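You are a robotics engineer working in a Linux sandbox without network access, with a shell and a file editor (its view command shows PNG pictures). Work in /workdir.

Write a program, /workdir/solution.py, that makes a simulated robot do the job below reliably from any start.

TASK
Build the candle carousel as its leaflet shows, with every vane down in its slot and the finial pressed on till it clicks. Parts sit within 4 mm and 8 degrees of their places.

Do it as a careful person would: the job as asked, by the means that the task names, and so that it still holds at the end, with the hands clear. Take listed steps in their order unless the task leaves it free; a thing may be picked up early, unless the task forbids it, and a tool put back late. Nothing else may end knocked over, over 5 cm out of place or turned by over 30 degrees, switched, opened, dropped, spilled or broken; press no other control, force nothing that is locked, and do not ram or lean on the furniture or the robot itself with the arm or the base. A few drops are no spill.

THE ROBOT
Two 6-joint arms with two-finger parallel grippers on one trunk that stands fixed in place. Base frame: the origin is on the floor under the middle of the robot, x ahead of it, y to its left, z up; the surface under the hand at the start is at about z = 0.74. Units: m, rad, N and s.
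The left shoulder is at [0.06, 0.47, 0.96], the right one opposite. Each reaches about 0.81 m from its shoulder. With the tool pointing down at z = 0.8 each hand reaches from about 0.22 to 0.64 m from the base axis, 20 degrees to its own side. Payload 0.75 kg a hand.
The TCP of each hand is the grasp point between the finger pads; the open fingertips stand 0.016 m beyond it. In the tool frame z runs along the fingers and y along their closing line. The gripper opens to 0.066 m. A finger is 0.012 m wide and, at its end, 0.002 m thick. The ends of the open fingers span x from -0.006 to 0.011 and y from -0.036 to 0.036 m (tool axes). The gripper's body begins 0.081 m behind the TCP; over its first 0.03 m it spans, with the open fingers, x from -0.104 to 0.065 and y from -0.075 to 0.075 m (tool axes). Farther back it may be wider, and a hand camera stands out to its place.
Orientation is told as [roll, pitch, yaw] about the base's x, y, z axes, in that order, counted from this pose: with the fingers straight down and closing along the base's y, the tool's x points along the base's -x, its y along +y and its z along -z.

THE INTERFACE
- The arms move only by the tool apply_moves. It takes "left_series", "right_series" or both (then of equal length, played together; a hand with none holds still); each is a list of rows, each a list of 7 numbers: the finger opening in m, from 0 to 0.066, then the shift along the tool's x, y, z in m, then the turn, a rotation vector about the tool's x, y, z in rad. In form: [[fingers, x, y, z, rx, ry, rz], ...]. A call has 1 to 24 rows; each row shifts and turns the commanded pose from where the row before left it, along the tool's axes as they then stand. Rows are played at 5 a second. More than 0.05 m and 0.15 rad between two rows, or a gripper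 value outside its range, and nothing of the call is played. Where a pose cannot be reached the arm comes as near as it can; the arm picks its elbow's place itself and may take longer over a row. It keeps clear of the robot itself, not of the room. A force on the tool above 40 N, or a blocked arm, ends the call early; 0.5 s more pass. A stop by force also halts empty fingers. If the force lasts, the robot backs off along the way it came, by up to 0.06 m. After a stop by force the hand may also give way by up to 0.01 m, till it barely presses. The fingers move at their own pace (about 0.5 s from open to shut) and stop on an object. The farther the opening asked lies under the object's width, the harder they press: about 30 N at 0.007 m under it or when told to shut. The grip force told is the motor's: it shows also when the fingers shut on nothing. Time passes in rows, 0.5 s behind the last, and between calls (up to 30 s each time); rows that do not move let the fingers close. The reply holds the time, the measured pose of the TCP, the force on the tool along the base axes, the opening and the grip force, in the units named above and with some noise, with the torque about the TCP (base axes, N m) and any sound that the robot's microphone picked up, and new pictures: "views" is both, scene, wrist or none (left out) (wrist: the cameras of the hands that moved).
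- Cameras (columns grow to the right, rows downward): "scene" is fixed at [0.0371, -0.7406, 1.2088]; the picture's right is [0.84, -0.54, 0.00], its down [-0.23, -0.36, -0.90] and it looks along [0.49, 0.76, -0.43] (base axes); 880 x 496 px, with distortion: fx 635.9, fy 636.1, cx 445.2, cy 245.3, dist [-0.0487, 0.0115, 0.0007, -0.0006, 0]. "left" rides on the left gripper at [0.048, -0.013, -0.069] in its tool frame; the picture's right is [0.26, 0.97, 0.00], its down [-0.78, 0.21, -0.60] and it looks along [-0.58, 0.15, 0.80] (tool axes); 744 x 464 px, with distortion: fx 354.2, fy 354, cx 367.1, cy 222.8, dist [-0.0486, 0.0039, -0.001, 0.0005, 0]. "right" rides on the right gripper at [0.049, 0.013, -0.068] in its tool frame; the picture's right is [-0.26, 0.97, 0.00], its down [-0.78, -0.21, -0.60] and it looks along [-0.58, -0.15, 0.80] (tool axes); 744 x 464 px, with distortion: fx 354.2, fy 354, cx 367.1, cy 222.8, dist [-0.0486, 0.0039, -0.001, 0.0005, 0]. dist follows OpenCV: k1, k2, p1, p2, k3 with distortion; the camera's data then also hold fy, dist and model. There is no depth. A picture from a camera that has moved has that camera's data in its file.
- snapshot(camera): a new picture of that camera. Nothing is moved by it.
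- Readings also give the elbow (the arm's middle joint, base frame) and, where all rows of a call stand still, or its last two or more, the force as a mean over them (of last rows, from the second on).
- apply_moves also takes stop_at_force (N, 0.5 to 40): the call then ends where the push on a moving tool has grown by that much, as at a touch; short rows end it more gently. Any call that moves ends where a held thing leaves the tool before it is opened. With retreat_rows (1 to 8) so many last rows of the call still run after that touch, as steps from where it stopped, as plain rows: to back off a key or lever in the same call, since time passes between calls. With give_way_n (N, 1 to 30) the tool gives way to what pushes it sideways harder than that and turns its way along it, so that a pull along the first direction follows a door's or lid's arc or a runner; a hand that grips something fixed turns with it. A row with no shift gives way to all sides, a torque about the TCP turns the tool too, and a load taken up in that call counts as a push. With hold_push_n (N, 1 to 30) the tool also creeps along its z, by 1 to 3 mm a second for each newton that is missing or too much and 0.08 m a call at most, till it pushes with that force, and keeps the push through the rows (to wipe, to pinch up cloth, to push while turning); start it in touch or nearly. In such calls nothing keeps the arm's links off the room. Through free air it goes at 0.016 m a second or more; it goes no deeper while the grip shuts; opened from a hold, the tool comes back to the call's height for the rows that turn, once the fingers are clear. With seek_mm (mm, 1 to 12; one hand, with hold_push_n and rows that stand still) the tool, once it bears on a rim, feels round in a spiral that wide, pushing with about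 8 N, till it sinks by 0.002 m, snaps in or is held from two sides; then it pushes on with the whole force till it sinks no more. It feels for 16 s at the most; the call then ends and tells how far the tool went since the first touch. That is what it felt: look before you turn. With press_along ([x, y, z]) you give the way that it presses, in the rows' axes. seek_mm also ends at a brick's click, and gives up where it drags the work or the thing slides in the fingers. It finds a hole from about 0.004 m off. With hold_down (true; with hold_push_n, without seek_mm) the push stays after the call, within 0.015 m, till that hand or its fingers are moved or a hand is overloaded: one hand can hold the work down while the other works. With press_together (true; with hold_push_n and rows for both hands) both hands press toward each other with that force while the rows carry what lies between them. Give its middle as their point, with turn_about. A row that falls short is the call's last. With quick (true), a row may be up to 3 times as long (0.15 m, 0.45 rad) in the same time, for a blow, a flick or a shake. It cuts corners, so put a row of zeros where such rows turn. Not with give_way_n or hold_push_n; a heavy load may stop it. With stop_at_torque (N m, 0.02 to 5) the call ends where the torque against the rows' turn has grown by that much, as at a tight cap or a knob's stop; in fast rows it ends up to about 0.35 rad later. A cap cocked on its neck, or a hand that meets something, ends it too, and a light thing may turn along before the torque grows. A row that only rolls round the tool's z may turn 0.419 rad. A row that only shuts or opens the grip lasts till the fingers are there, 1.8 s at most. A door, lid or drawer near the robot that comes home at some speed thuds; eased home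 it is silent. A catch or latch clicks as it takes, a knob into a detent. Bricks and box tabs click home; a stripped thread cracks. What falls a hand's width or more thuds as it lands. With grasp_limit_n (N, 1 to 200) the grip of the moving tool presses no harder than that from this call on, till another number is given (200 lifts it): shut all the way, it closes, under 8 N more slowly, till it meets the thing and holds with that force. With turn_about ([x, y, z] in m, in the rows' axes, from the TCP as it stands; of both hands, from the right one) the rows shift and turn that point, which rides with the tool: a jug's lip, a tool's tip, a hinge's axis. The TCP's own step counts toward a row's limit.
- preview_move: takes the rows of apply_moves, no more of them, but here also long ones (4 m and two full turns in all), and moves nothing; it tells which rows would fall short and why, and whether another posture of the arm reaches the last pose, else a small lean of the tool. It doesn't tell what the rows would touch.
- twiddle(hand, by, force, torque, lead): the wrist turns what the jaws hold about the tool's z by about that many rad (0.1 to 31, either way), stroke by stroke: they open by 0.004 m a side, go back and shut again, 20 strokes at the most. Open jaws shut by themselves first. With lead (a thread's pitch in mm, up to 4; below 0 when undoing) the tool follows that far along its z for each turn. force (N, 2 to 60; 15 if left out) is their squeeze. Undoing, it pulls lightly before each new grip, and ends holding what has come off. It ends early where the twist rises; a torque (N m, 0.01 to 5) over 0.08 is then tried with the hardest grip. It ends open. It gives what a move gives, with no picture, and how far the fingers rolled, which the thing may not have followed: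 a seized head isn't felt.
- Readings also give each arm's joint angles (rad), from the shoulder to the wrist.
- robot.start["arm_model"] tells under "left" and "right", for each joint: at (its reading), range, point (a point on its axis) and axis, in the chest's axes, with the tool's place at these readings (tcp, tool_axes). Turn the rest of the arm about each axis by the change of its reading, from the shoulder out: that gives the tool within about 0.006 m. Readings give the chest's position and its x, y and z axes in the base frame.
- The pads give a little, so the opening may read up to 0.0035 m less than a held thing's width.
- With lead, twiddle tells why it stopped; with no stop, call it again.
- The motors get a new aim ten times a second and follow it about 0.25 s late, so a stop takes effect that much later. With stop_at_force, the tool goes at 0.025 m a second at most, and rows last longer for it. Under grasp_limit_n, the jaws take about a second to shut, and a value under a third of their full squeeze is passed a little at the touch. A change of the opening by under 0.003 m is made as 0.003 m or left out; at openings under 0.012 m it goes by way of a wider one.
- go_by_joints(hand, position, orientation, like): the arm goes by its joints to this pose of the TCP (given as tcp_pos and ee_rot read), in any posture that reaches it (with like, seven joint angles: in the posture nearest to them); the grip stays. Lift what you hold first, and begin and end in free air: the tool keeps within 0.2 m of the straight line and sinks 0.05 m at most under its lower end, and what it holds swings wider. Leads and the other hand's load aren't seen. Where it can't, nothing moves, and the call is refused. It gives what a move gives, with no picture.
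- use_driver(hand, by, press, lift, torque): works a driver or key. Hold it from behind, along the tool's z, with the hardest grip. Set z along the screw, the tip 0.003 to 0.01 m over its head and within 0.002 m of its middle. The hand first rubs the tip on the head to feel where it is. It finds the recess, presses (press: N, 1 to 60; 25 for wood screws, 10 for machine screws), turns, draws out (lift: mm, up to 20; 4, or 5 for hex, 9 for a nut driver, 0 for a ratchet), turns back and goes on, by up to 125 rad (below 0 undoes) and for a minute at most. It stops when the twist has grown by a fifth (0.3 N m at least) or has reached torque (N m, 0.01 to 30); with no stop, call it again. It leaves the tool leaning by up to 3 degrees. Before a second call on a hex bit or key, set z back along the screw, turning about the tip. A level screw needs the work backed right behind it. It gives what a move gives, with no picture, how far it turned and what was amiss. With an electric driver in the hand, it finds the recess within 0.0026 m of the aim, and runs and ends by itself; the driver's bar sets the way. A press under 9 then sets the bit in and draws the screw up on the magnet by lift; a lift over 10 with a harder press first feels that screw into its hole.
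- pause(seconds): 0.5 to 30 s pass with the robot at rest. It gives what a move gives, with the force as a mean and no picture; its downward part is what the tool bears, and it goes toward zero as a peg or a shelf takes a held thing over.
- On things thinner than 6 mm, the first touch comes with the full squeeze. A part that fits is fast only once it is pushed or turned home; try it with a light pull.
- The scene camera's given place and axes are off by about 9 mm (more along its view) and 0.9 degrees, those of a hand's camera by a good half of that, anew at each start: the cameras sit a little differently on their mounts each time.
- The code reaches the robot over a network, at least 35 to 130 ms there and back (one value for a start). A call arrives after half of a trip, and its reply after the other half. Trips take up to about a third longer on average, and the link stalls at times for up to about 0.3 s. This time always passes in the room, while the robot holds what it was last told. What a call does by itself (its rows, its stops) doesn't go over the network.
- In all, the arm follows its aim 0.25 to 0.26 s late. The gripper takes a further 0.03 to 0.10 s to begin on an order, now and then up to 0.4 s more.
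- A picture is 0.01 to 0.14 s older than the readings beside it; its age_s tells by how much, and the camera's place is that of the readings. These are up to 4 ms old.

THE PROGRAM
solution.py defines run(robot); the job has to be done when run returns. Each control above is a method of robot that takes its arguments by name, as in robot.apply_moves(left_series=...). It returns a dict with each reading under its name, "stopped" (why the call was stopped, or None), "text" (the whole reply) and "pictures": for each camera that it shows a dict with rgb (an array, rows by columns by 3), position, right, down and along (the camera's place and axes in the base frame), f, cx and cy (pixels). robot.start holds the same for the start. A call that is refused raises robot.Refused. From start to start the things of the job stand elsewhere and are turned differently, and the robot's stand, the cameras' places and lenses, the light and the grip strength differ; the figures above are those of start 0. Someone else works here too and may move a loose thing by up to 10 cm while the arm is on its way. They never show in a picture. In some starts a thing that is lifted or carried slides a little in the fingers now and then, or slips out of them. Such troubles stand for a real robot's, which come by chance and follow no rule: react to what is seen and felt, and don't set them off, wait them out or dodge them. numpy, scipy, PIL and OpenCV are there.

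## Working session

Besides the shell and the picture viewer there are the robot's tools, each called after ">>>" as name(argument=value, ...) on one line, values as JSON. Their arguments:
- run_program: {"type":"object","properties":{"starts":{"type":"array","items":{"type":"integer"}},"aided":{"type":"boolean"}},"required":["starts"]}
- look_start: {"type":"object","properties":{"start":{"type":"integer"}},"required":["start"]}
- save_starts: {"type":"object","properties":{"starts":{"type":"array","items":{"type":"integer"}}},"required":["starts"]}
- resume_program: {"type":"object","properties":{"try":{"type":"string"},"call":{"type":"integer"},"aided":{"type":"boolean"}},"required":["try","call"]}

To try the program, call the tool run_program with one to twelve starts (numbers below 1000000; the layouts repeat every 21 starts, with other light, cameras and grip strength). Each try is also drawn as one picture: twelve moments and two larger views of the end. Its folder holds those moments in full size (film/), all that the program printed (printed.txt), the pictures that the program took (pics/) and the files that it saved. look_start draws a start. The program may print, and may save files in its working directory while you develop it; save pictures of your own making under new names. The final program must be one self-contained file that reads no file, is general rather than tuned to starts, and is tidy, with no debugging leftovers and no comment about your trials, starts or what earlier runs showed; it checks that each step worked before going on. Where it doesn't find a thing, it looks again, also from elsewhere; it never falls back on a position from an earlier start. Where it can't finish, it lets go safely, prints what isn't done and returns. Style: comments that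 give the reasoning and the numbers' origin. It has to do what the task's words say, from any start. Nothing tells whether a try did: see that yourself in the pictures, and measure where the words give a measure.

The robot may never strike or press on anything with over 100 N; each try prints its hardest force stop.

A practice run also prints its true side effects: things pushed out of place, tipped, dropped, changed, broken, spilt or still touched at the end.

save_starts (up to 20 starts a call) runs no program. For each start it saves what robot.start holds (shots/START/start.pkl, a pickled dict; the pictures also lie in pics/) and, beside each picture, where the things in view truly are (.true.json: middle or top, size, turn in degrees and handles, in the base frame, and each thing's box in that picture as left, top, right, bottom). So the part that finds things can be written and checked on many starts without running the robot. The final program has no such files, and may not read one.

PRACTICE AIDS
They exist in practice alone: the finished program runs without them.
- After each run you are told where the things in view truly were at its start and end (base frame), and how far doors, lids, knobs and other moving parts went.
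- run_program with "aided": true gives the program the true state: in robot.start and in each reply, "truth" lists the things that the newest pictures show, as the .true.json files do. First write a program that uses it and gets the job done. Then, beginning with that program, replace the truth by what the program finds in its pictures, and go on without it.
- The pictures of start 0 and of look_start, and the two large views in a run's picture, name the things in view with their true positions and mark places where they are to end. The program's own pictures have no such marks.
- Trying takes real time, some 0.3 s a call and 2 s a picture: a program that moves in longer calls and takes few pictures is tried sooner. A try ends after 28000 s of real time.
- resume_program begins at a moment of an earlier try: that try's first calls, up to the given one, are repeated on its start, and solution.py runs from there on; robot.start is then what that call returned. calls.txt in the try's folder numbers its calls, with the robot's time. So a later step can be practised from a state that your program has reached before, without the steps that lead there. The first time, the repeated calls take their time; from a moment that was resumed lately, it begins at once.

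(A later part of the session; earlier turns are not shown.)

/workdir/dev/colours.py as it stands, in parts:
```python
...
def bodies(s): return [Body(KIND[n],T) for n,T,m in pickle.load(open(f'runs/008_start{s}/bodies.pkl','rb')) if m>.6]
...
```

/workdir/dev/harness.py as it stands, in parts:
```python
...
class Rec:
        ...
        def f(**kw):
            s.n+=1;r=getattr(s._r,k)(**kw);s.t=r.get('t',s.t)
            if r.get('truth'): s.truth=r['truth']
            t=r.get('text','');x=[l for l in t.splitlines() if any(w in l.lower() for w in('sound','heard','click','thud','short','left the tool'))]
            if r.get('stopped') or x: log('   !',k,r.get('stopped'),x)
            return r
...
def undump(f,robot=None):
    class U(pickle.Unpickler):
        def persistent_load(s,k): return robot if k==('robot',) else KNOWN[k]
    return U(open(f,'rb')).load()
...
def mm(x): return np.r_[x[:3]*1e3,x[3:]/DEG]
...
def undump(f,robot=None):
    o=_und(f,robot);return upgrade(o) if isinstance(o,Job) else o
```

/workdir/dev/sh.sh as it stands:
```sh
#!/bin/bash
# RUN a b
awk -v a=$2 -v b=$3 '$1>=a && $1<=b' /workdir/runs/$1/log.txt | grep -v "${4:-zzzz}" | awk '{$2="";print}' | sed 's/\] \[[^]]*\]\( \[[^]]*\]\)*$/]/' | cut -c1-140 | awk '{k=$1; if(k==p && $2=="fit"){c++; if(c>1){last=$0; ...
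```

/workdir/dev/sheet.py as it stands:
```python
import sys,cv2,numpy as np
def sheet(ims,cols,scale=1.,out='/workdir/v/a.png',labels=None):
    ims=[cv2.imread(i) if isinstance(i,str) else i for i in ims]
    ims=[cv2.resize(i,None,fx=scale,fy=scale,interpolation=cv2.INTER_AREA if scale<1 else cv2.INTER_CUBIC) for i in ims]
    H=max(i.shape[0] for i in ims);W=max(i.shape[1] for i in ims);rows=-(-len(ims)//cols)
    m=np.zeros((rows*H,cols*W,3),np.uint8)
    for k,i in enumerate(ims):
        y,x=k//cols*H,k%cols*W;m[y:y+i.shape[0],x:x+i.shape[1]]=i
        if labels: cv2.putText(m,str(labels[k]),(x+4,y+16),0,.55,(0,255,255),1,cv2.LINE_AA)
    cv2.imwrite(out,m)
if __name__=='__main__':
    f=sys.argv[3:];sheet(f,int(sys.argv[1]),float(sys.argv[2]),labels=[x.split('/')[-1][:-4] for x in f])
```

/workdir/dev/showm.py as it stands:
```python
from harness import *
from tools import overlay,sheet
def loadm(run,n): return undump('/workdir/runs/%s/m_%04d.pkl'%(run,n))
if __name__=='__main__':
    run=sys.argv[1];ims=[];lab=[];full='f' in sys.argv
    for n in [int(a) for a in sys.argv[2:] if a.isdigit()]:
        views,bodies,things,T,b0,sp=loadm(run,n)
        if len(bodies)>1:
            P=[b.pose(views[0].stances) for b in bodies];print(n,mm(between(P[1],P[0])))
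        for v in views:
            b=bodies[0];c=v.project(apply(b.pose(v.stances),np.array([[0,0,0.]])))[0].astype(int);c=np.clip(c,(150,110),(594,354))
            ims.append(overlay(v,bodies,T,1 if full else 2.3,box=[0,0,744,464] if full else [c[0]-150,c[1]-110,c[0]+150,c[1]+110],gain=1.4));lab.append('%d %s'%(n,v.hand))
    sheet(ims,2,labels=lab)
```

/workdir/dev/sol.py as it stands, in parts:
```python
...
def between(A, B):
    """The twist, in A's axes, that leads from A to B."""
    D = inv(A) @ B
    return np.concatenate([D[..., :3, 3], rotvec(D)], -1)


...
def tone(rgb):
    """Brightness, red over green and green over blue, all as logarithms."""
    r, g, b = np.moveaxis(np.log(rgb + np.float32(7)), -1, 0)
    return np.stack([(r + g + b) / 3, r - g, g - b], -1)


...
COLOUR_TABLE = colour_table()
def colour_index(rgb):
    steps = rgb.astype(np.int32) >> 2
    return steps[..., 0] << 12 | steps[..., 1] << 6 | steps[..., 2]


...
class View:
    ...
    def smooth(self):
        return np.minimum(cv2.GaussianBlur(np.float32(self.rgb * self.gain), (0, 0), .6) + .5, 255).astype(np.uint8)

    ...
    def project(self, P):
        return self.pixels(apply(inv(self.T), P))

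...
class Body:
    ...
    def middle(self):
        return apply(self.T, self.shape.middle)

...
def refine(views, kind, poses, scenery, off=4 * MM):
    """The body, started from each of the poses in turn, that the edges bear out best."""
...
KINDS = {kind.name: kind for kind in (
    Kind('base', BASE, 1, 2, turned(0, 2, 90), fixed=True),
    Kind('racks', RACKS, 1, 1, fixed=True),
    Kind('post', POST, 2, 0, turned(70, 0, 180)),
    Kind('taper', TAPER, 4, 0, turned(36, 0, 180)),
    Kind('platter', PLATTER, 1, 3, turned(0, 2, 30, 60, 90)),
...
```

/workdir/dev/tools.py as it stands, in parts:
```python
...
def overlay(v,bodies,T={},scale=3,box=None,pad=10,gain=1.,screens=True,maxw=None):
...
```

View /workdir/v/a.png

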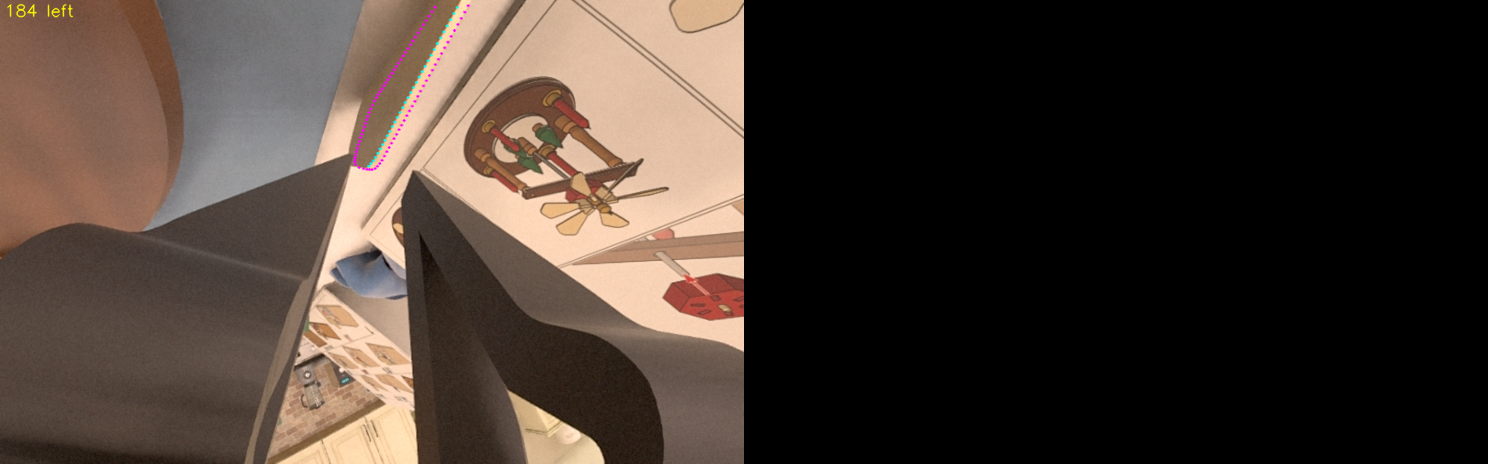

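```bash
cd /workdir; dev/sh.sh 029_start55 178 330 "settle\|straight\|sink" | cut -c1-170 | head -24; cat src/50_fit.py; cat src/15_colour.py
```

```text
180  fingers l 15.7->16.0 0.1
182  fit l 1 vane 0.79/32 [-1. -0.3 2.5 9. -1. 1.6]
182  fit l 1 vane 0.80/32 [-0. -0. 0. 0. -0. 0.]
184  fit l 2 vane 0.39/116 [ 1.2 0.9 -2.4 -2. -1. -1.6]
184  fit l 1 vane 0.28/84 [ 0. -0. -0. -0.4 0. 0. ]
184  forget vane [650.6 68.1 751.9]
184  TROUBLE the vane is not where it was ['bring', 'fetch_early', 'take', 'pick']
205  detect 8 missing ['vane']
241  detect 21 missing ['vane']
241  detect 21 missing ['vane']
# ---------------------------------------------------------------------------------------------
# Fitting known shapes to the edges in pictures
# ---------------------------------------------------------------------------------------------

class Body:
    """A shape and its pose: in the room, or in the tool frame of the hand that holds it."""

    def __init__(self, shape, T, hand=None, kind=None):
        self.shape, self.T, self.hand, self.kind = shape, T, hand, kind
        self.match = self.merit = self.points = 0.

    @property
    def middle(self):
        return apply(self.T, self.shape.middle)

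    @property
    def evidence(self):
        """Each border point that was found speaks for the pose, each other one against it."""
        return self.points * (self.match - .5)

    def pose(self, stances):
        return self.T if self.hand is None else stances[self.hand].T @ self.T


def sample(image, uv):
    """Bilinear values of an image at any array of pixel positions."""
    flat = uv.reshape(-1, 2).astype(np.float32)
    rows = np.concatenate([flat, np.zeros((-len(flat) % 1024 or 1024 * (not len(flat)), 2), np.float32)])
    values = cv2.remap(image, rows.reshape(-1, 1024, 2), None, cv2.INTER_LINEAR, borderMode=cv2.BORDER_REPLICATE)
    return values.reshape((-1,) + image.shape[2:])[:len(flat)].reshape(uv.shape[:-1] + image.shape[2:])


def unhidden(P, eye, placed):
    """Which points the eye sees past the placed shapes, given as (shape, pose, margin)."""
    seen = np.ones(len(P), bool)
    if len(P):
        rays = P - eye
        towards = unit(rays.mean(0))
        cone, depth = angle_between(rays, towards).max(), norm(rays).max()
        for shape, T, margin in placed:
            middle = apply(T, shape.middle) - eye
            radius = shape.radius + max(margin, 0)
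            if norm(middle) > radius and (norm(middle) - radius > depth or
                                          angle_between(middle, towards) > cone + np.arcsin(radius / norm(middle))):
                continue
            back = inv(T)
            seen[seen] = ~shape.hides(apply(back, P[seen]), apply(back, eye), margin)
    return seen


class Outline:
    """The edges of a placed shape that a view shows, as points with their normals in the picture."""

    def __init__(self, view, camera, shape, T, screens=(), spacing=3.):
        eye = camera[:3, 3]
        P, along, out, colour, border = shape.outline(apply(inv(T), eye))
        to_camera = inv(camera) @ T
        C = apply(to_camera, P)
        uv = view.pixels(C)
        run = view.pixels(apply(to_camera, P + .1 * MM * along)) - uv
        normal = unit(run[:, ::-1] * [1, -1])
        normal *= np.sign(((view.pixels(apply(to_camera, P + .1 * MM * out)) - uv) * normal).sum(1) + 1e-12)[:, None]
        # Points lie about 1.5 mm apart on the shape; thin them out to the spacing in pixels.
        share = np.minimum(15 * norm(run) / spacing, 1) * view.contains(uv, 4) * (C[:, 2] > .01)
        keep = np.nonzero(np.diff(np.floor(np.cumsum(np.r_[.5, share]))) > 0)[0]
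        keep = keep[unhidden(apply(T, P[keep]), eye, [(shape, T, -.12 * MM)])]
        self.in_picture = len(keep)
        keep = keep[unhidden(apply(T, P[keep]), eye, screens)]
        self.P, self.uv, self.normal = P[keep], uv[keep], normal[keep]
        self.colour, self.border = colour[keep].astype(int), border[keep]
        if shape is TREE and len(keep):
            # From above, a tier has the next one behind it; green on green shows no better than an inner edge.
            inside, beside = apply(inv(T), eye), self.P + .7 * MM * unit(out[keep])
            self.border &= ~shape.hides(beside + .06 * unit(beside - inside), inside)

    def search(self, view, reach):
        """The three most likely edges across each point, within so many pixels."""
        s = np.arange(-2 * reach - 4, 2 * reach + 5) / 2
        line = self.uv[:, None] + s[:, None] * self.normal[:, None]
        side = self.normal[:, None, ::-1] * [1, -1]
        profile = np.mean([sample(view.smooth, line + k * side) for k in (-1, 0, 1)], 0)
        slope = norm(profile[:, 4:-2] - profile[:, 2:-4])
        before, peak, after = slope[:, :-2], slope[:, 1:-1], slope[:, 2:]
        weight = ((peak >= before) & (peak > after)) * np.maximum(peak - 2.5, 0) / (peak + 10)
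        place = s[4:-4] + .25 * (after - before) / np.maximum(2 * peak - before - after, 1e-3)
        # A border has the shape's colour on its inner side, and mostly another one outside.
        alike = likeness(profile, self.colour[:, None])
        inside, outside = alike[:, :-8], alike[:, 8:]
        weight *= np.where(self.border[:, None], (.15 + .85 * inside) * (1 - .5 * outside),
                           .05 + .45 * np.maximum(inside, outside))
        best = np.argsort(-weight, 1)[:, :3]
        self.offsets, self.weights = np.take_along_axis(place, best, 1), np.take_along_axis(weight, best, 1)


def fit(views, spreads, scenery=(), reach=6, anchor=None, riders=()):
    """Move bodies onto their edges in the views.

    `spreads` tells for each body how far off it may be, along and about its own axes (or gives
    the covariance). `riders` are pairs of a further body and the one that it helps to place;
    those in `scenery` only hide things. The arms are allowed the calibration's rest, except for
    the stance `anchor`: the result then holds for that arm as it stands. Each body gets `points`,
    the number of border points looked for on it and its riders, `match`, the share of them found,
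    and `merit`, which also counts inner edges. Gives the fitted poses of bodies and stances."""
    leaders = {body: body for body in spreads} | dict(riders)
    bodies = list(leaders)
    stances = list(dict.fromkeys(v.stances[h] for v in views for h in [v.hand] + [b.hand for b in bodies] if h))
    slot = {item: slice(6 * k, 6 * k + 6) for k, item in enumerate([*spreads, *stances])}
    pairs = list(itertools.product(views, bodies))
    # Between the two arms more is left than between two stances of one.
    rests = [Calibration.REST * (1 if anchor is None else 0 if s is anchor else 1.5 if s.hand == anchor.hand else 5)
             for s in stances]
    # Blur and glare make a thing look a little fatter or thinner; that is one more unknown for each view.
    spread = np.concatenate([np.zeros(6 * len(spreads))] + rests + [np.full(len(pairs), .25)]) + 1e-7
    x, prior = np.zeros(len(spread)), np.diag(spread ** -2)
    for body, given in spreads.items():
        prior[slot[body], slot[body]] = np.linalg.inv(np.diag(given ** 2 + 1e-14) if given.ndim == 1 else given)

    def poses():
        moves = twist(x[:6 * len(slot)].reshape(-1, 6))
        T = {item: item.T @ move for item, move in zip(slot, moves)}
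        return T | {rider: T[leader] @ inv(leader.T) @ rider.T for rider, leader in riders}

    def placed(view, body, T):
        if body.hand is None:
            return T.get(body, body.T)
        holder = view.stances[body.hand]
        return T.get(holder, holder.T) @ T.get(body, body.T)

    rounds = [(r, (r / 1.5, r / 2, r / 3)) for r in (reach, reach // 2) if r > 4 + 2 * (r < reach)]
    rounds += [(4, (2.5, 1.8, 1.3)), (2, (1., .8, .7, .7))]
    for reach, widths in rounds:
        T, outlines = poses(), []
        for view, body in pairs:
            screens = view.grippers() + [(b.shape, placed(view, b, T), .4 * MM)
                                         for b in dict.fromkeys(bodies + list(scenery)) if b is not body]
            outline = Outline(view, T[view.stances[view.hand]] @ view.eyes[view.hand], body.shape,
                              placed(view, body, T), screens)
            outline.search(view, reach)
            outlines.append(outline)
        for width in widths:
            T, H, g = poses(), prior, prior @ x
            for k, ((view, body), outline) in enumerate(zip(pairs, outlines), 6 * len(slot)):
                if not len(outline.P):
                    continue
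                own = view.stances[view.hand]
                camera, at = T[own] @ view.eyes[view.hand], placed(view, body, T)
                P = apply(at, outline.P)
                C = apply(inv(camera), P)
                moved = ((view.pixels(C) - outline.uv) * outline.normal).sum(1) + x[k] * outline.border
                miss = moved[:, None] - outline.offsets
                likely = outline.weights * np.exp(-.5 * (miss / width) ** 2)
                outline.found = (outline.weights * (abs(miss) < 1.2)).max(1)
                share = likely / (likely.sum(1, keepdims=True) + .06)
                weight = share.sum(1)
                miss = (share * miss).sum(1) / np.maximum(weight, 1e-9)
                pull = np.stack([((view.pixels(C + 1e-6 * e) - view.pixels(C)) * outline.normal).sum(1)
                                 for e in np.eye(3)], 1) * 1e6 @ camera[:3, :3].T
                J = np.zeros((len(P), len(x)))
                J[:, k] = outline.border
                movers = [(leaders[body], placed(view, leaders[body], T), 1), (own, T[own], -1)]
                if body.hand:
                    movers.append((view.stances[body.hand], T[view.stances[body.hand]], 1))
                for item, F, sign in movers:
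                    J[:, slot[item]] += sign * np.c_[pull @ F[:3, :3], cross(P - F[:3, 3], pull) @ F[:3, :3]]
                # Riders have some play, so they only tip the scales.
                weighted = J.T * weight / width ** 2 * (1 if body in spreads else .08)
                H, g = H + weighted @ J, g + weighted @ miss
            x -= np.linalg.solve(H, g)
    T = poses()
    for body in spreads:
        found, border = np.hstack([np.zeros((2, 0))] + [[np.minimum(o.found / .22, 1), o.border] for (_, b), o
                                                        in zip(pairs, outlines) if leaders[b] is body and len(o.P)])
        body.T, body.points, body.match = T[body], border.sum(), found @ border / max(border.sum(), 1)
        body.merit = body.match + .15 * np.log(1 + found.sum())
    return T
# ---------------------------------------------------------------------------------------------
# Colours
# ---------------------------------------------------------------------------------------------

COLOURS = BLACK, RED, ORANGE, GREEN, CREAM, BRASS, WALNUT, WHITE, STEEL, BLUE = range(10)
MAT_RGB = np.array([90., 108, 123])
# Mean and spread of each material's tone, measured in pictures in which the mat has MAT_RGB.
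TONES = np.array([
    [3.65, .05, .06, .40, .06, .07], [4.30, .88, .10, .40, .24, .10], [4.55, .33, .43, .28, .06, .09],
    [4.20, -.42, .36, .25, .13, .10], [5.12, .10, .27, .20, .05, .062], [4.45, .28, .95, .45, .10, .28],
    [4.32, .29, .20, .22, .055, .055], [5.24, .04, .08, .14, .03, .03], [4.60, .08, .07, .28, .06, .06],
    [4.68, -.17, -.12, .20, .04, .03]])


def tone(rgb):
    """Brightness, red over green and green over blue, all as logarithms."""
    r, g, b = np.moveaxis(np.log(rgb + np.float32(7)), -1, 0)
    return np.stack([(r + g + b) / 3, r - g, g - b], -1)


def colour_table():
    """The chance (0 to 255) of each material for 64 steps of red, green and blue."""
    tones = tone(np.stack(grid(*[np.arange(1.5, 256, 4, np.float32)] * 3), -1))
    fit = np.stack([(1 + (((tones - t[:3]) / t[3:]) ** 2).sum(1) / 8) ** -5.5 / t[3:].prod() ** .5 for t in TONES], -1)
    return (255 * fit / (fit.sum(1, keepdims=True) + .02)).astype(np.uint8)


COLOUR_TABLE = colour_table()


def colour_index(rgb):
    steps = rgb.astype(np.int32) >> 2
    return steps[..., 0] << 12 | steps[..., 1] << 6 | steps[..., 2]


def likeness(rgb, colour):
    return COLOUR_TABLE[colour_index(rgb), colour] / 255


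def mat_gain(rgb):
    """Factors that undo a picture's exposure and colour cast; None if it shows too little mat."""
    pixels = rgb[::4, ::4].reshape(-1, 3)
    bright, red, green = tone(pixels).T
    pixels = pixels[(abs(bright - 4.9) < .4) & (abs(red + .17) < .14) & (abs(green + .12) < .09)]
    return MAT_RGB / np.median(pixels, 0) if len(pixels) > 600 else None
```

```bash
cd /workdir; cat src/55_find.py src/56_kinds.py
```

```text
# ---------------------------------------------------------------------------------------------
# Finding things: colours of several views meet in a volume, shapes are searched for in it, and
# the edges in the pictures decide
# ---------------------------------------------------------------------------------------------

TABLE = .74
DICE = np.random.default_rng(0)


class Kind:
    """A sort of thing. It is the same after 1 / `fold` of a turn about its z axis (0: after any
    turn); `likes` are the moves that colours alone may not tell apart."""

    def __init__(self, name, shape, count, fold, likes=(), fixed=False):
        self.name, self.shape, self.count, self.fold, self.fixed = name, shape, count, fold, fixed
        self.likes, self.turns = [np.eye(4), *likes], turn(2, np.linspace(0, 2 * np.pi, fold or 120, False))
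        self.marks = shape.skin[spread_out(shape.skin[:, :3], 20), :3]
        # Probes want a colour just inside the shape, and not 6 mm outside. White is the table's too.
        colours, areas = np.unique(shape.skin[shape.skin[:, 6] != WHITE, 6], return_counts=True)
        rows = []
        for colour, share in zip(colours, areas ** .5 / (areas ** .5).sum()):
            skin = shape.skin[shape.skin[:, 6] == colour]
            for depth, worth, count in ((-1 * MM, 1, 48), (6 * MM, -.7, 32)):
                P = skin[:, :3] + depth * skin[:, 3:6]
                P = P[shape.distance(P) > depth - 1 * MM]
                P = P[spread_out(P, int(count * share) + 4)]
                rows.append(np.c_[P, np.full((len(P), 2), (colour, worth * share / len(P)))])
        rows = np.vstack(rows)
        self.probes, self.colours, self.worths = rows[:, :3], rows[:, 3].astype(int), rows[:, 4]

    def alike(self, poses):
        """All the poses that look the same as the given ones."""
        return (np.reshape(poses, (-1, 1, 4, 4)) @ self.turns).reshape(-1, 4, 4)

    def spread(self, distance):
        """The spread of a pose whose points may all be off by about that distance."""
        squares = ((self.shape.corners - self.shape.middle) ** 2).mean(0)
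        turns = np.minimum(distance / np.sqrt(squares.sum() - squares), .3)
        return np.r_[distance, distance, distance, turns * ((.02, .02, 1) if self.fixed else 1)]


class Volume:
    """How well each cell of a box in the room agrees with each colour in the views."""

    STEP = 3 * MM

    def __init__(self, views, low, high, known, mat):
        self.mat = mat
        self.low, self.size = np.array(low), np.ceil((np.array(high) - low) / self.STEP).astype(int)
        self.agree = np.zeros((BLUE, *self.size), np.uint8)
        charts = [self.chart(view, known) for view in views]
        for layer in range(1, self.size[0] - 1, 8):
            cells = np.stack(grid(np.arange(layer, min(layer + 8, self.size[0] - 1)),
                                  *[np.arange(1, n - 1) for n in self.size[1:]]), -1)
            votes = np.zeros((len(cells), len(COLOURS)), np.int16)
            for view, chart in zip(views, charts):
                uv = view.project(self.low + self.STEP * cells)
                i = np.nonzero(view.contains(uv))[0]
                votes[i] += chart[(uv[i, 1] / 2 + .25).astype(int), (uv[i, 0] / 2 + .25).astype(int)]
                # Where mat or table show through in most views, there is nothing.
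                alive = votes @ np.where(np.isin(COLOURS, (BLUE, WHITE)), 1, -1) < 1.8 * 255
                cells, votes = cells[alive], votes[alive]
            # Another thing's colour tells less against a cell than mat or table: it may only hide it.
            against = (votes @ np.where(np.isin(COLOURS, (BLUE, WHITE)), 2, 1))[:, None] - votes + 1.5 * 255
            self.agree[(slice(None), *cells.T)] = (255. * votes / (votes + against)).T[:BLUE]
        # No part of the kit but the base makes a patch that is 8 cm wide.
        for colour in (RED, ORANGE, GREEN, CREAM, BRASS):
            patch = ndimage.grey_dilation(ndimage.grey_opening(self.agree[colour, :, :, :10].max(2), 27), 5)
            self.agree[colour] -= np.minimum(self.agree[colour], patch[..., None])
        for body in known:
            self.explain(body)

    @staticmethod
    def chart(view, known):
        """The chance of each colour at half the picture's size; none where a gripper is, and none of
        a known thing's main colour where that thing is."""
        chart = COLOUR_TABLE[colour_index(view.smooth)]
        chart = cv2.resize(chart, None, fx=.5, fy=.5, interpolation=cv2.INTER_AREA)
        for body in known:
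            covered = np.zeros(chart.shape[:2], np.uint8)
            for uv in (view.project(apply(body.T, hull)) for hull in body.shape.hulls):
                if view.contains(uv).any():
                    cv2.fillConvexPoly(covered, cv2.convexHull(np.int32(uv / 2 + .25)), 1)
            chart[cv2.dilate(covered, None) > 0, np.bincount(body.shape.skin[:, 6].astype(int)).argmax()] = 0
        rows, columns = (np.arange(n // 8) * 8 + 3.5 for n in view.size[::-1])
        eye = view.T[:3, 3]
        free = unhidden(eye + .6 * view.rays(np.stack(grid(rows, columns)[::-1], -1)), eye, view.grippers())
        free = ndimage.binary_erosion(free.reshape(len(rows), -1), border_value=1)
        return chart * cv2.resize(free.astype(np.uint8), chart.shape[1::-1], interpolation=cv2.INTER_NEAREST)[..., None]

    def cells(self, P):
        index = np.clip(((P - self.low) / self.STEP + .5).astype(int), 0, self.size - 1)
        return tuple(np.moveaxis(index, -1, 0))

    def explain(self, body):
        """Clear the cells that a found thing accounts for, and those that it screens from above."""
        P = apply(body.T, body.shape.corners)
        low, high = self.cells(P.min(0) - 12 * MM), self.cells(P.max(0) + 6 * MM)
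        cells = np.stack(grid(*[np.arange(a, b + 1) for a, b in zip(low, high)]), -1)
        P, back = self.low + self.STEP * cells, inv(body.T)
        cells = cells[np.minimum(*[body.shape.distance(apply(back, P + h * EZ)) for h in (0, 5 * MM)]) < 4 * MM]
        for colour in np.unique(body.shape.skin[:, 6]).astype(int):
            self.agree[(colour, *cells.T)] //= 4

    def score(self, kind, T):
        P = apply(T, kind.probes)
        # Things rest on the table, or on something low.
        afloat = np.maximum(P[:, kind.worths > 0, 2].min(1) - TABLE - .03, 0)
        # The kit keeps near the mat, while cloths and leaflets of like colours lie farther out.
        beyond = (abs(apply(inv(self.mat[0]), P.mean(1))[:, :2]) - self.mat[1:]).max(1)
        agreement = self.agree[(kind.colours, *self.cells(P))] @ kind.worths / 255
        return agreement * np.interp(beyond, (.02, .07), (1, .6)) - 15 * afloat

    def climb(self, kind, T, steps, stride):
        """Improve each of the poses by random steps; gives them with their scores, best first."""
        T, value, middle = T.copy(), self.score(kind, T), shift(kind.shape.middle)
        scale = kind.spread(stride)
        for _ in range(steps):
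            move = DICE.normal(size=(len(T), 6)) * (DICE.random((len(T), 6)) < .5) * scale
            new = T @ middle @ twist(move) @ inv(middle)
            gained = self.score(kind, new)
            T[gained >= value], value = new[gained >= value], np.maximum(gained, value)
        return T[np.argsort(-value)], np.sort(value)[::-1]

    def seeds(self, kind):
        """Random poses that put a probe on a cell of its colour; large patches get few of them."""
        pairs = [np.zeros((0, 6))]
        for colour in np.unique(kind.colours):
            hot = self.low + self.STEP * np.argwhere(self.agree[colour, :, :, :24] > 90)
            if len(hot):
                _, place, crowd = np.unique((hot[:, :2] // .04) @ [1, 1000], return_inverse=True, return_counts=True)
                chance, n = 1 / (crowd[place] + 150), 16000 // len(set(kind.colours))
                probes = kind.probes[(kind.colours == colour) & (kind.worths > 0)]
                pairs.append(np.c_[DICE.choice(hot, n, p=chance / chance.sum()), DICE.choice(probes, n)])
        pairs = np.vstack(pairs)
        R = turn(2, DICE.uniform(-np.pi, np.pi, len(pairs)))
        if len(pairs) and not kind.fixed:
            R[::3, :3, :3], R[1::3, :3, :3] = (Rotation.random(len(R[k::3]), DICE).as_matrix() for k in (0, 1))
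        return shift(pairs[:, :3]) @ R @ shift(-pairs[:, 3:])

    def propose(self, kind, count, avoid):
        """For so many places, the poses in which the kind's probes meet their colours best."""
        T = self.seeds(kind)
        if not len(T):
            return []
        for steps, stride, each, most in ((0, 0, 14, 900), (14, 5 * MM, 5, 300), (25, 3 * MM, 2, 90), (40, 1.5 * MM, 1, 60)):
            T, value = self.climb(kind, T, steps, stride)
            middles = apply(T, kind.shape.middle[None])[:, 0]
            place = (middles[:, :2] // max(.025, kind.shape.radius / 2)) @ [1, 1000]
            order = np.argsort(place, kind='stable')
            keep = np.sort(order[np.arange(len(T)) - np.searchsorted(place[order], place[order]) < each])[:most]
            T, value, middles = T[keep], value[keep], middles[keep]
        places, taken = [], list(avoid)
        for best in T[value > .12]:
            body = Body(kind.shape, best)
            if len(places) < count and all(overlap(body, other, 7 * MM) < .4 for other in taken):
                taken.append(body)
                likes = [self.climb(kind, np.array([best @ like] * 6), 25, 1.5 * MM) for like in kind.likes]
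                likes.sort(key=lambda like: -like[1][0])
                places.append([poses[0] for poses, values in likes if values[0] > .55 * likes[0][1][0]])
        return places


def best_views(views, P, count, scenery=()):
    """The views that show most of the points P, best from about 0.2 m and from different sides."""
    point, rated = P.mean(0), {}
    for view in sorted((v for v in views if v.contains(v.project(P), 4).any()), key=lambda v: norm(v.T[:3, 3] - point))[:24]:
        eye, far = view.T[:3, 3], norm(view.T[:3, 3] - point) / .2
        screens = view.grippers() + [(body.shape, body.pose(view.stances), -3 * MM) for body in scenery]
        shown = (view.contains(view.project(P), 4) & unhidden(P, eye, screens)).mean()
        if shown > .25:
            rated[view] = shown ** 2 * min(far, far ** -1.5)
    chosen = []
    while rated and len(chosen) < count:
        chosen.append(max(rated, key=rated.get))
        del rated[chosen[-1]]
        for view in rated:
            rated[view] *= min(.4 + angle_between(view.T[:3, 3] - point, chosen[-1].T[:3, 3] - point), 1)
    return chosen


def refine(views, kind, poses, scenery, off=4 * MM):
    """The body, started from each of the poses in turn, that the edges bear out best."""
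    near = best_views(views, apply(poses[0], kind.marks), 6, scenery)

    def settled(T, views=near, reaches=(8, 8, 8)):
        body = Body(kind.shape, T, kind=kind)
        for reach in reaches * (len(views) > 1):
            before = body.match
            fit(views, {body: kind.spread(off * reach / 8)}, scenery, reach)
            if body.match < max(.3, before + .04):
                break
        if apply(body.T, kind.shape.corners)[:, 2].min() < TABLE - 6 * MM:
            body.match, body.merit = body.match / 2, body.merit / 2
        return body

    def best_of(bodies, count=1):
        return sorted(bodies, key=lambda body: -body.merit)[:count]

    best, = best_of(map(settled, poses[:3]))
    for others in (poses, None):
        if best.match < .8 and (others or best.match > .4):
            rough = [settled(T, near[:3], (20,)) for T in others or best.T @ np.array(kind.likes)]
            best, = best_of([best] + [settled(body.T) for body in best_of(rough, 3)])
    if kind.name == 'hub':
        # Its outline is the same upside down; only the further edges of its slots tell the two apart.
        best = max(best, settled(best.T @ kind.likes[-1]), key=lambda body: body.evidence)
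    return best


def overlap(a, b, margin=1.5 * MM):
    """The share of a's surface that lies in b, or within the margin of it."""
    if norm(a.middle - b.middle) > a.shape.radius + b.shape.radius:
        return 0.
    return (b.shape.distance(apply(inv(b.T) @ a.T, a.shape.skin[::5, :3])) < margin).mean()


def find(volume, views, kind, count, known, least):
    """Up to `count` things of a kind that are not among the known ones, the clearest first."""
    found, tried, spent = [], [], [body for body in known if body.kind is kind]
    for needed in np.maximum((.8, .7, .66, .58), least):
        for poses in volume.propose(kind, count - len(found) + 1, spent) if len(found) < count else ():
            tried.append(refine(views, kind, poses, known + found))
            # A place that gave a middling match is worth another try; the others are done with.
            if not .35 < tried[-1].match < .7:
                spent += [tried[-1], Body(kind.shape, poses[0])]
        for body in sorted(tried, key=lambda body: -body.match):
            if (body.match > needed and body.points > 60 and len(found) < count
                    and all(overlap(body, other) < .35 for other in known + found)):
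                found.append(body)
                volume.explain(body)
    return found
def turned(height, axis, *degrees, x=0.):
    """Turns about an axis through a point at that height (mm) in a part."""
    centre = shift([x * MM, 0, height * MM])
    return list(centre @ turn(axis, np.array(degrees) * DEG) @ inv(centre))


VANE_FLIP, = turned(11.9, 0, 180)
# A vane may lie rolled any way round its blade, and with either end first.
VANE_LIKES = [flip @ roll for flip in turned(11.9, 2, 0, 180, x=41) for roll in turned(11.9, 0, *range(0, 360, 30))][1:]
KINDS = {kind.name: kind for kind in (
    Kind('base', BASE, 1, 2, turned(0, 2, 90), fixed=True),
    Kind('racks', RACKS, 1, 1, fixed=True),
    Kind('post', POST, 2, 0, turned(70, 0, 180)),
    Kind('taper', TAPER, 4, 0, turned(36, 0, 180)),
    Kind('platter', PLATTER, 1, 3, turned(0, 2, 30, 60, 90)),
    Kind('hub', HUB, 1, 6, turned(11, 2, 30) + turned(11, 0, 180)),
    Kind('beam', BEAM, 1, 2, turned(5, 1, 90) + list(shift(np.outer((14, -14), MM * EY)))),
    Kind('tree', TREE, 3, 0, turned(28, 0, 180)),
    Kind('finial', FINIAL, 1, 0, turned(22, 0, 180)),
    Kind('vane', VANE, 6, 1, VANE_LIKES))}
```

```bash
cd /workdir; cat > dev/t_h.py <<'E'
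from harness import *
from tools import overlay,sheet
from showm import loadm
ims=[];lab=[]
for run,n in (('029_start55',184),('029_start51',1292),('029_start51',1497),('029_start61',1081),('029_start57',1230),('029_start51',1087)):
    import glob
    fs=sorted(f for f in glob.glob('/workdir/runs/%s/m_*.pkl'%run) if int(f[-8:-4])<=n);views,bodies,things,T,b0,sp=undump(fs[-1])
    v=views[-1];b=bodies[0];c=v.project(b.middle[None])[0].astype(int);c=np.clip(c,(220,160),(524,304))
    ims.append(overlay(v,bodies,T,1.4,box=[c[0]-220,c[1]-160,c[0]+220,c[1]+160],gain=1.2));lab.append('%s %s %.2f'%(run,fs[-1][-8:-4],b.match))
    if n==184:
        for u in ((400,60),(380,110),(420,30)): print(v.smooth[u[1],u[0]],tone(v.smooth[u[1],u[0]])*100,COLOUR_TABLE[colour_index(v.smooth[u[1],u[0]])])
sheet(ims,2,labels=lab)
for n in (205,241):
    views,things,P,least=undump('/workdir/runs/029_start55/d_%04d.pkl'%n);job=undump('/workdir/runs/029_start55/tr_0184.pkl')
    b=refine(views,KINDS['vane'],[job.lost[0].T],things);print(n,b.match,b.points,mm(between(job.lost[0].T,b.T)))
E
./py dev/t_h.py
```

```text
[100  71  46] [433.33  31.61  38.64] [  0   1 235   0   0  12   5   0   0   0]
[98 73 48] [434.78  27.19  37.47] [  0   1 198   0   0  25  28   0   0   0]
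[100  72  47] [434.38  30.34  38.05] [  0   0 234   0   0  18   1   0   0   0]
205 0.6871587002908933 846.0 [-0.23 -1.15 -0.05 -6.03  1.67  0.28]
241 0.7012611024538802 751.0 [-0.2  -1.25 -0.19 -6.14  1.73  0.24]
```

View /workdir/v/a.png

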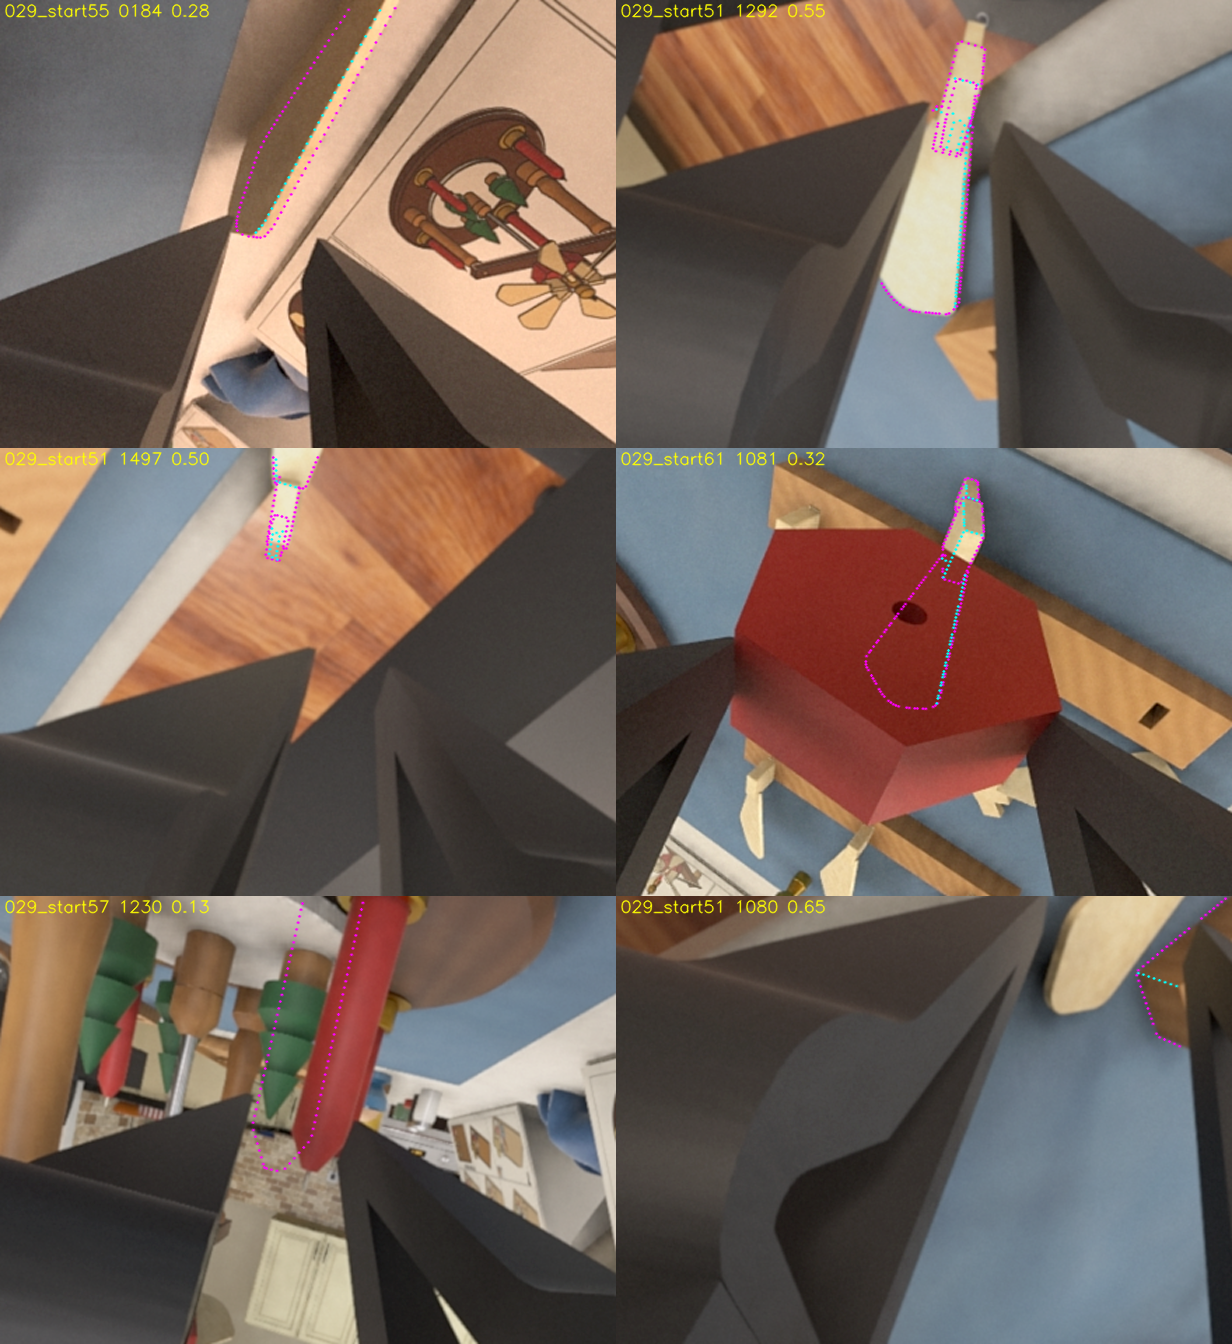

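```bash
cd /workdir; dev/sh.sh 029_start51 640 720 "settle\|straight\|fingers" | cut -c1-150 | head -40; dev/sh.sh 029_start51 835 1800 "fit\|settle\|straight\|fingers\|sink" | cut -c1-150 | head -70
```

```text
642  fit l 2 base 0.63/269 [-0.5 0.2 -0.2 0.1 0.3 -0.1]
642  fit l 2 taper 0.99/112 d0.9 base 0.63/263 d0.3 rel [-58.7 59.7 17.2 0.3 -0.2 15. ]
  ..642  fit l 2 taper 0.98/114 d0.1 base 0.64/263 d0.1 rel [-58.8 59.7 17.3 0.4 -0.3 15. ]
642  mounted taper [ 0.7 0.1 -0.7 0.3 -0.4 -0. ] 0.98
642  pick hub right [ 364.1 -273.9 746.8] up [-0. -0. 1.] w 54.0 cost 0.5 tilt 45 skew 0 at [-0. -0.7 11.3]
647  fit r 1 hub 0.97/108 [-0.8 2.3 -0.7 -0.4 0.1 0.5]
647  fit r 1 hub 0.97/108 [ 0. -0. -0. -0. -0.1 -0. ]
649  fit r 2 hub 0.94/330 [ 0.2 -0.1 -0.3 0. -0. 0. ]
649  fit r 1 hub 0.92/222 [ 0. 0. -0. -0. -0. -0.]
  ..649  fit r 2 racks 0.84/147 [-1.1 0.6 -0.1 0. 0.2 0.2]
654  fit r 1 hub 0.92/216 [ 0.2 0.3 0.3 0. -0. -0.1]
654  mount hub right [ 0. 0. 147.] tilt 45
660  fit r 2 hub 0.85/348 d0.1 platter 0.40/67 d1.6 rel [ 0.8 -3. 179.4 -0.4 1.2 -89.9]
660  fit r 2 platter 0.50/34 [-0.5 -0.6 1.6 0.3 0.4 0. ]
  ..660  fit r 2 hub 0.85/348 d0.0 platter 0.40/62 d0.4 rel [ 1.6 -2.9 179.9 -0.1 1.6 -74.8]
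660  TROUBLE the platter is not to be seen clearly ['bring', 'run', 'approach', 'look']
660  mount hub right [ 0. 0. 147.] tilt 45
666  fit r 2 hub 0.88/325 d0.0 platter 0.83/155 d2.6 rel [ 1.1 -2.5 176.7 -0.4 0.3 -89.1]
666  fit r 2 platter 0.85/161 [ 0.9 -1.6 0.3 0.1 -0. 0.4]
  ..666  fit r 2 hub 0.88/325 d0.0 platter 0.87/157 d1.6 rel [ 1.1 -2.4 176.3 -0.5 0.4 -88.9]
673  fit r 2 hub 0.89/336 d0.0 platter 0.88/126 d0.8 rel [ 0.6 -0.1 170.1 -0.3 0.4 -89.3]
674  sink 11.1 [-0.1 -0. -9.2] F [-0.2 -0.2 -1.5]
676  fit r 2 hub 0.89/349 d0.0 platter 0.85/101 d0.9 rel [ 0.6 0.2 160.7 0.1 0.7 -89.7]
679  fit r 2 hub 0.87/361 d0.0 platter 0.91/65 d0.8 rel [ -0.2 0.3 145.4 -0.7 -0.4 -89.8]
683  fit r 2 platter 0.90/61 [ 0.3 -1. -0.1 0.6 0.2 1.3]
683  fit r 2 hub 0.33/379 d0.9 platter 0.90/54 d3.0 rel [ 0.1 0.7 144.7 1.7 -0. -90.4]
  ..683  fit r 2 hub 0.23/367 d0.9 platter 0.51/81 d1.0 rel [ -0.2 1.8 145.3 4.3 4.2 -85.2]
683  NOT mounted hub [-0.7 -1.7 -1.7 -4.8 2.8 4.7] 0.23
683  forget hub [485.1 27.7 931.2]
683  TROUBLE the hub does not sit in its place ['bring', 'run']
695  fit l 4 platter 0.36/470 [ 6.7 -2.9 -0. -0.2 -2.2 0.6]
695  fit l 4 platter 0.55/459 [ 6. -4.5 -0.3 -0.7 -2.3 -9.6]
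  ..695  fit l 4 hub 0.95/593 d1.7 platter 0.91/286 d1.3 rel [ -0.8 0.3 145.5 -0.2 -0.2 30.2]
695  mounted hub [ 0.6 -0.6 -1.5 0.2 0.1 0.2] 0.95
695  pick vane left [273.9 375.7 758.2] up [-0.1 -0.5 0.9] w 6.2 cost 2.7 tilt 40 skew 0 at [ 3.3 0. 12.3]
701  fit l 1 vane 0.95/39 [ 0.2 -0.4 -0.1 -1.9 -0.6 0.3]
701  fit l 1 vane 1.00/38 [-0. 0. 0. 0.2 0. 0.1]
703  fit l 2 vane 0.94/120 [-0.9 -0.1 -0.6 0.5 0.5 0.1]
703  fit l 1 vane 0.93/83 [-0.1 0.1 -0.1 0.4 -0.2 -0. ]
  ..703  fit l 2 racks 0.71/44 [-0.4 1.8 -0.2 -0. 0. -0.5]
836  mounted vane [ 0.8 -0.2 0.9 -0.6 2.5 0.8] 0.91
836  pick vane left [389.2 301.9 749.7] up [ 0.1 -1. 0.1] w 2.2 cost 1.8 tilt 42 skew 0 at [67.7 -0.9 11.4]
845  TROUBLE the vane has shifted ['bring', 'take']
845  pick vane left [391. 297.9 748.8] up [ 0.2 -1. 0.2] w 2.2 cost 1.2 tilt 43 skew 0 at [50. -0.9 11.4]
851  TROUBLE the vane has shifted ['bring', 'take']
851  pick vane left [388.8 301.8 748.7] up [ 0.1 -1. 0.1] w 2.2 cost 2.0 tilt 42 skew 0 at [55.7 -7.9 7.7]
862  handover left [ 408.2 -141.5 865.1] w 6.2 at [ 2.7 0. 10. ]
887  handover right [375.3 117.7 846.2] w 2.2 at [32.5 0.8 12.3]
911  mount vane left [ 8.5 14.7 22. ] tilt 66
932  mounted vane [ 0.4 -1.3 0.4 -0.8 3.1 0.6] 0.71
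932  pick vane left [541.4 250.8 749. ] up [ 0.1 -1. 0.1] w 2.2 cost 3.2 tilt 49 skew 15 at [ 69.3 -10.3 6.4]
947  handover left [ 422. -182.3 874.2] w 2.2 at [32.9 0.3 12.1]
973  handover right [434.8 152.8 901.7] w 6.2 at [ 2.5 0. 11. ]
995  handover left [ 431.5 -169.4 858.4] w 2.2 at [33. 0.2 12. ]
1021  mount vane right [ 8.5 -14.7 22. ] tilt 83
1073  mounted vane [ 0.6 -0.1 0.2 0.4 2.9 0.2] 0.72
1073  pick vane left [247.6 243.7 746.6] up [ 0. -0.8 0.6] w 2.2 cost 8.3 tilt 45 skew 39 at [57. -7.3 8. ]
1087  forget vane [258.8 205. 750.4]
1099  detect 5 missing ['vane']
1123  detect 17 missing ['vane']
1123  detect 17 missing ['vane']
1284  detect 80 vane 0.68 [239.2 243.7 760.7] up -0.85 missing []
1284  pick vane left [239.2 243.7 760.7] up [-0. 0.5 -0.8] w 6.2 cost 0.6 tilt 33 skew 0 at [2.2 0. 8.5]
1292  forget vane [257.9 209.5 757. ]
1292  TROUBLE the vane is not where it was ['bring', 'take', 'pick']
1311  detect 7 missing ['vane']
1341  detect 20 missing ['vane']
1341  detect 20 missing ['vane']
1493  detect 84 vane 0.70 [237.6 241.5 761. ] up -0.88 missing []
1493  pick vane left [237.6 241.5 761. ] up [-0. 0.5 -0.9] w 6.2 cost 0.7 tilt 30 skew 0 at [2.8 0. 8.5]
1497  forget vane [257.6 205.4 754.1]
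1497  TROUBLE the vane is not where it was ['bring', 'take', 'pick']
1513  detect 7 missing ['vane']
1547  detect 22 vane 0.72 [238.2 242.1 761.3] up -0.88 missing []
1547  pick vane left [238.2 242.1 761.3] up [-0. 0.5 -0.9] w 6.2 cost 1.3 tilt 32 skew 0 at [3. 0. 8.6]
1560  mount vane left [-17. 0. 22.] tilt 15
1602  put down vane left
1607  forget vane [378.5 228.6 781.3]
1609  TROUBLE the vane could not be taken to its place in that grip ['bring']
1630  detect 9 vane 0.88 [404.1 250.6 750. ] up 0.11 missing []
1630  pick vane right [404.1 250.6 750. ] up [ 0.1 -1. 0.1] w 2.2 cost 2.8 tilt 52 skew 0 at [68.8 -0.5 11.6]
1648  TROUBLE the vane does not lie in the hand as expected ['bring', 'take', 'pick', 'track']
1648  handover right [ 389.4 -206.7 900. ] w 6.2 at [ 2.8 0. 10.9]
1675  handover left [ 414.6 -143.1 858. ] w 2.2 at [50.4 -0.8 11.5]
1699  handover right [ 429.7 -140. 869.9] w 6.2 at [ 3. 0. 10.6]
1726  put down vane left
1731  forget vane [527.3 290.2 790.3]
1733  TROUBLE the vane could not be taken to its place in that grip ['bring']
1753  detect 8 vane 0.92 [493.5 366.3 763.6] up -0.86 missing []
1753  pick vane left [493.5 366.3 763.6] up [-0.1 0.5 -0.9] w 18.2 cost 1.8 tilt 4 skew 0 at [4.6 0.5 2.1]
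1768  put down vane left
1771  forget vane [524.2 285.4 758. ]
1773  TROUBLE the vane could not be taken to its place in that grip ['bring']
1773  Traceback (most recent call last):
1773  FAILED RuntimeError('enough')
1773  cpu 647
1773  mounted 17 troubles 13
```

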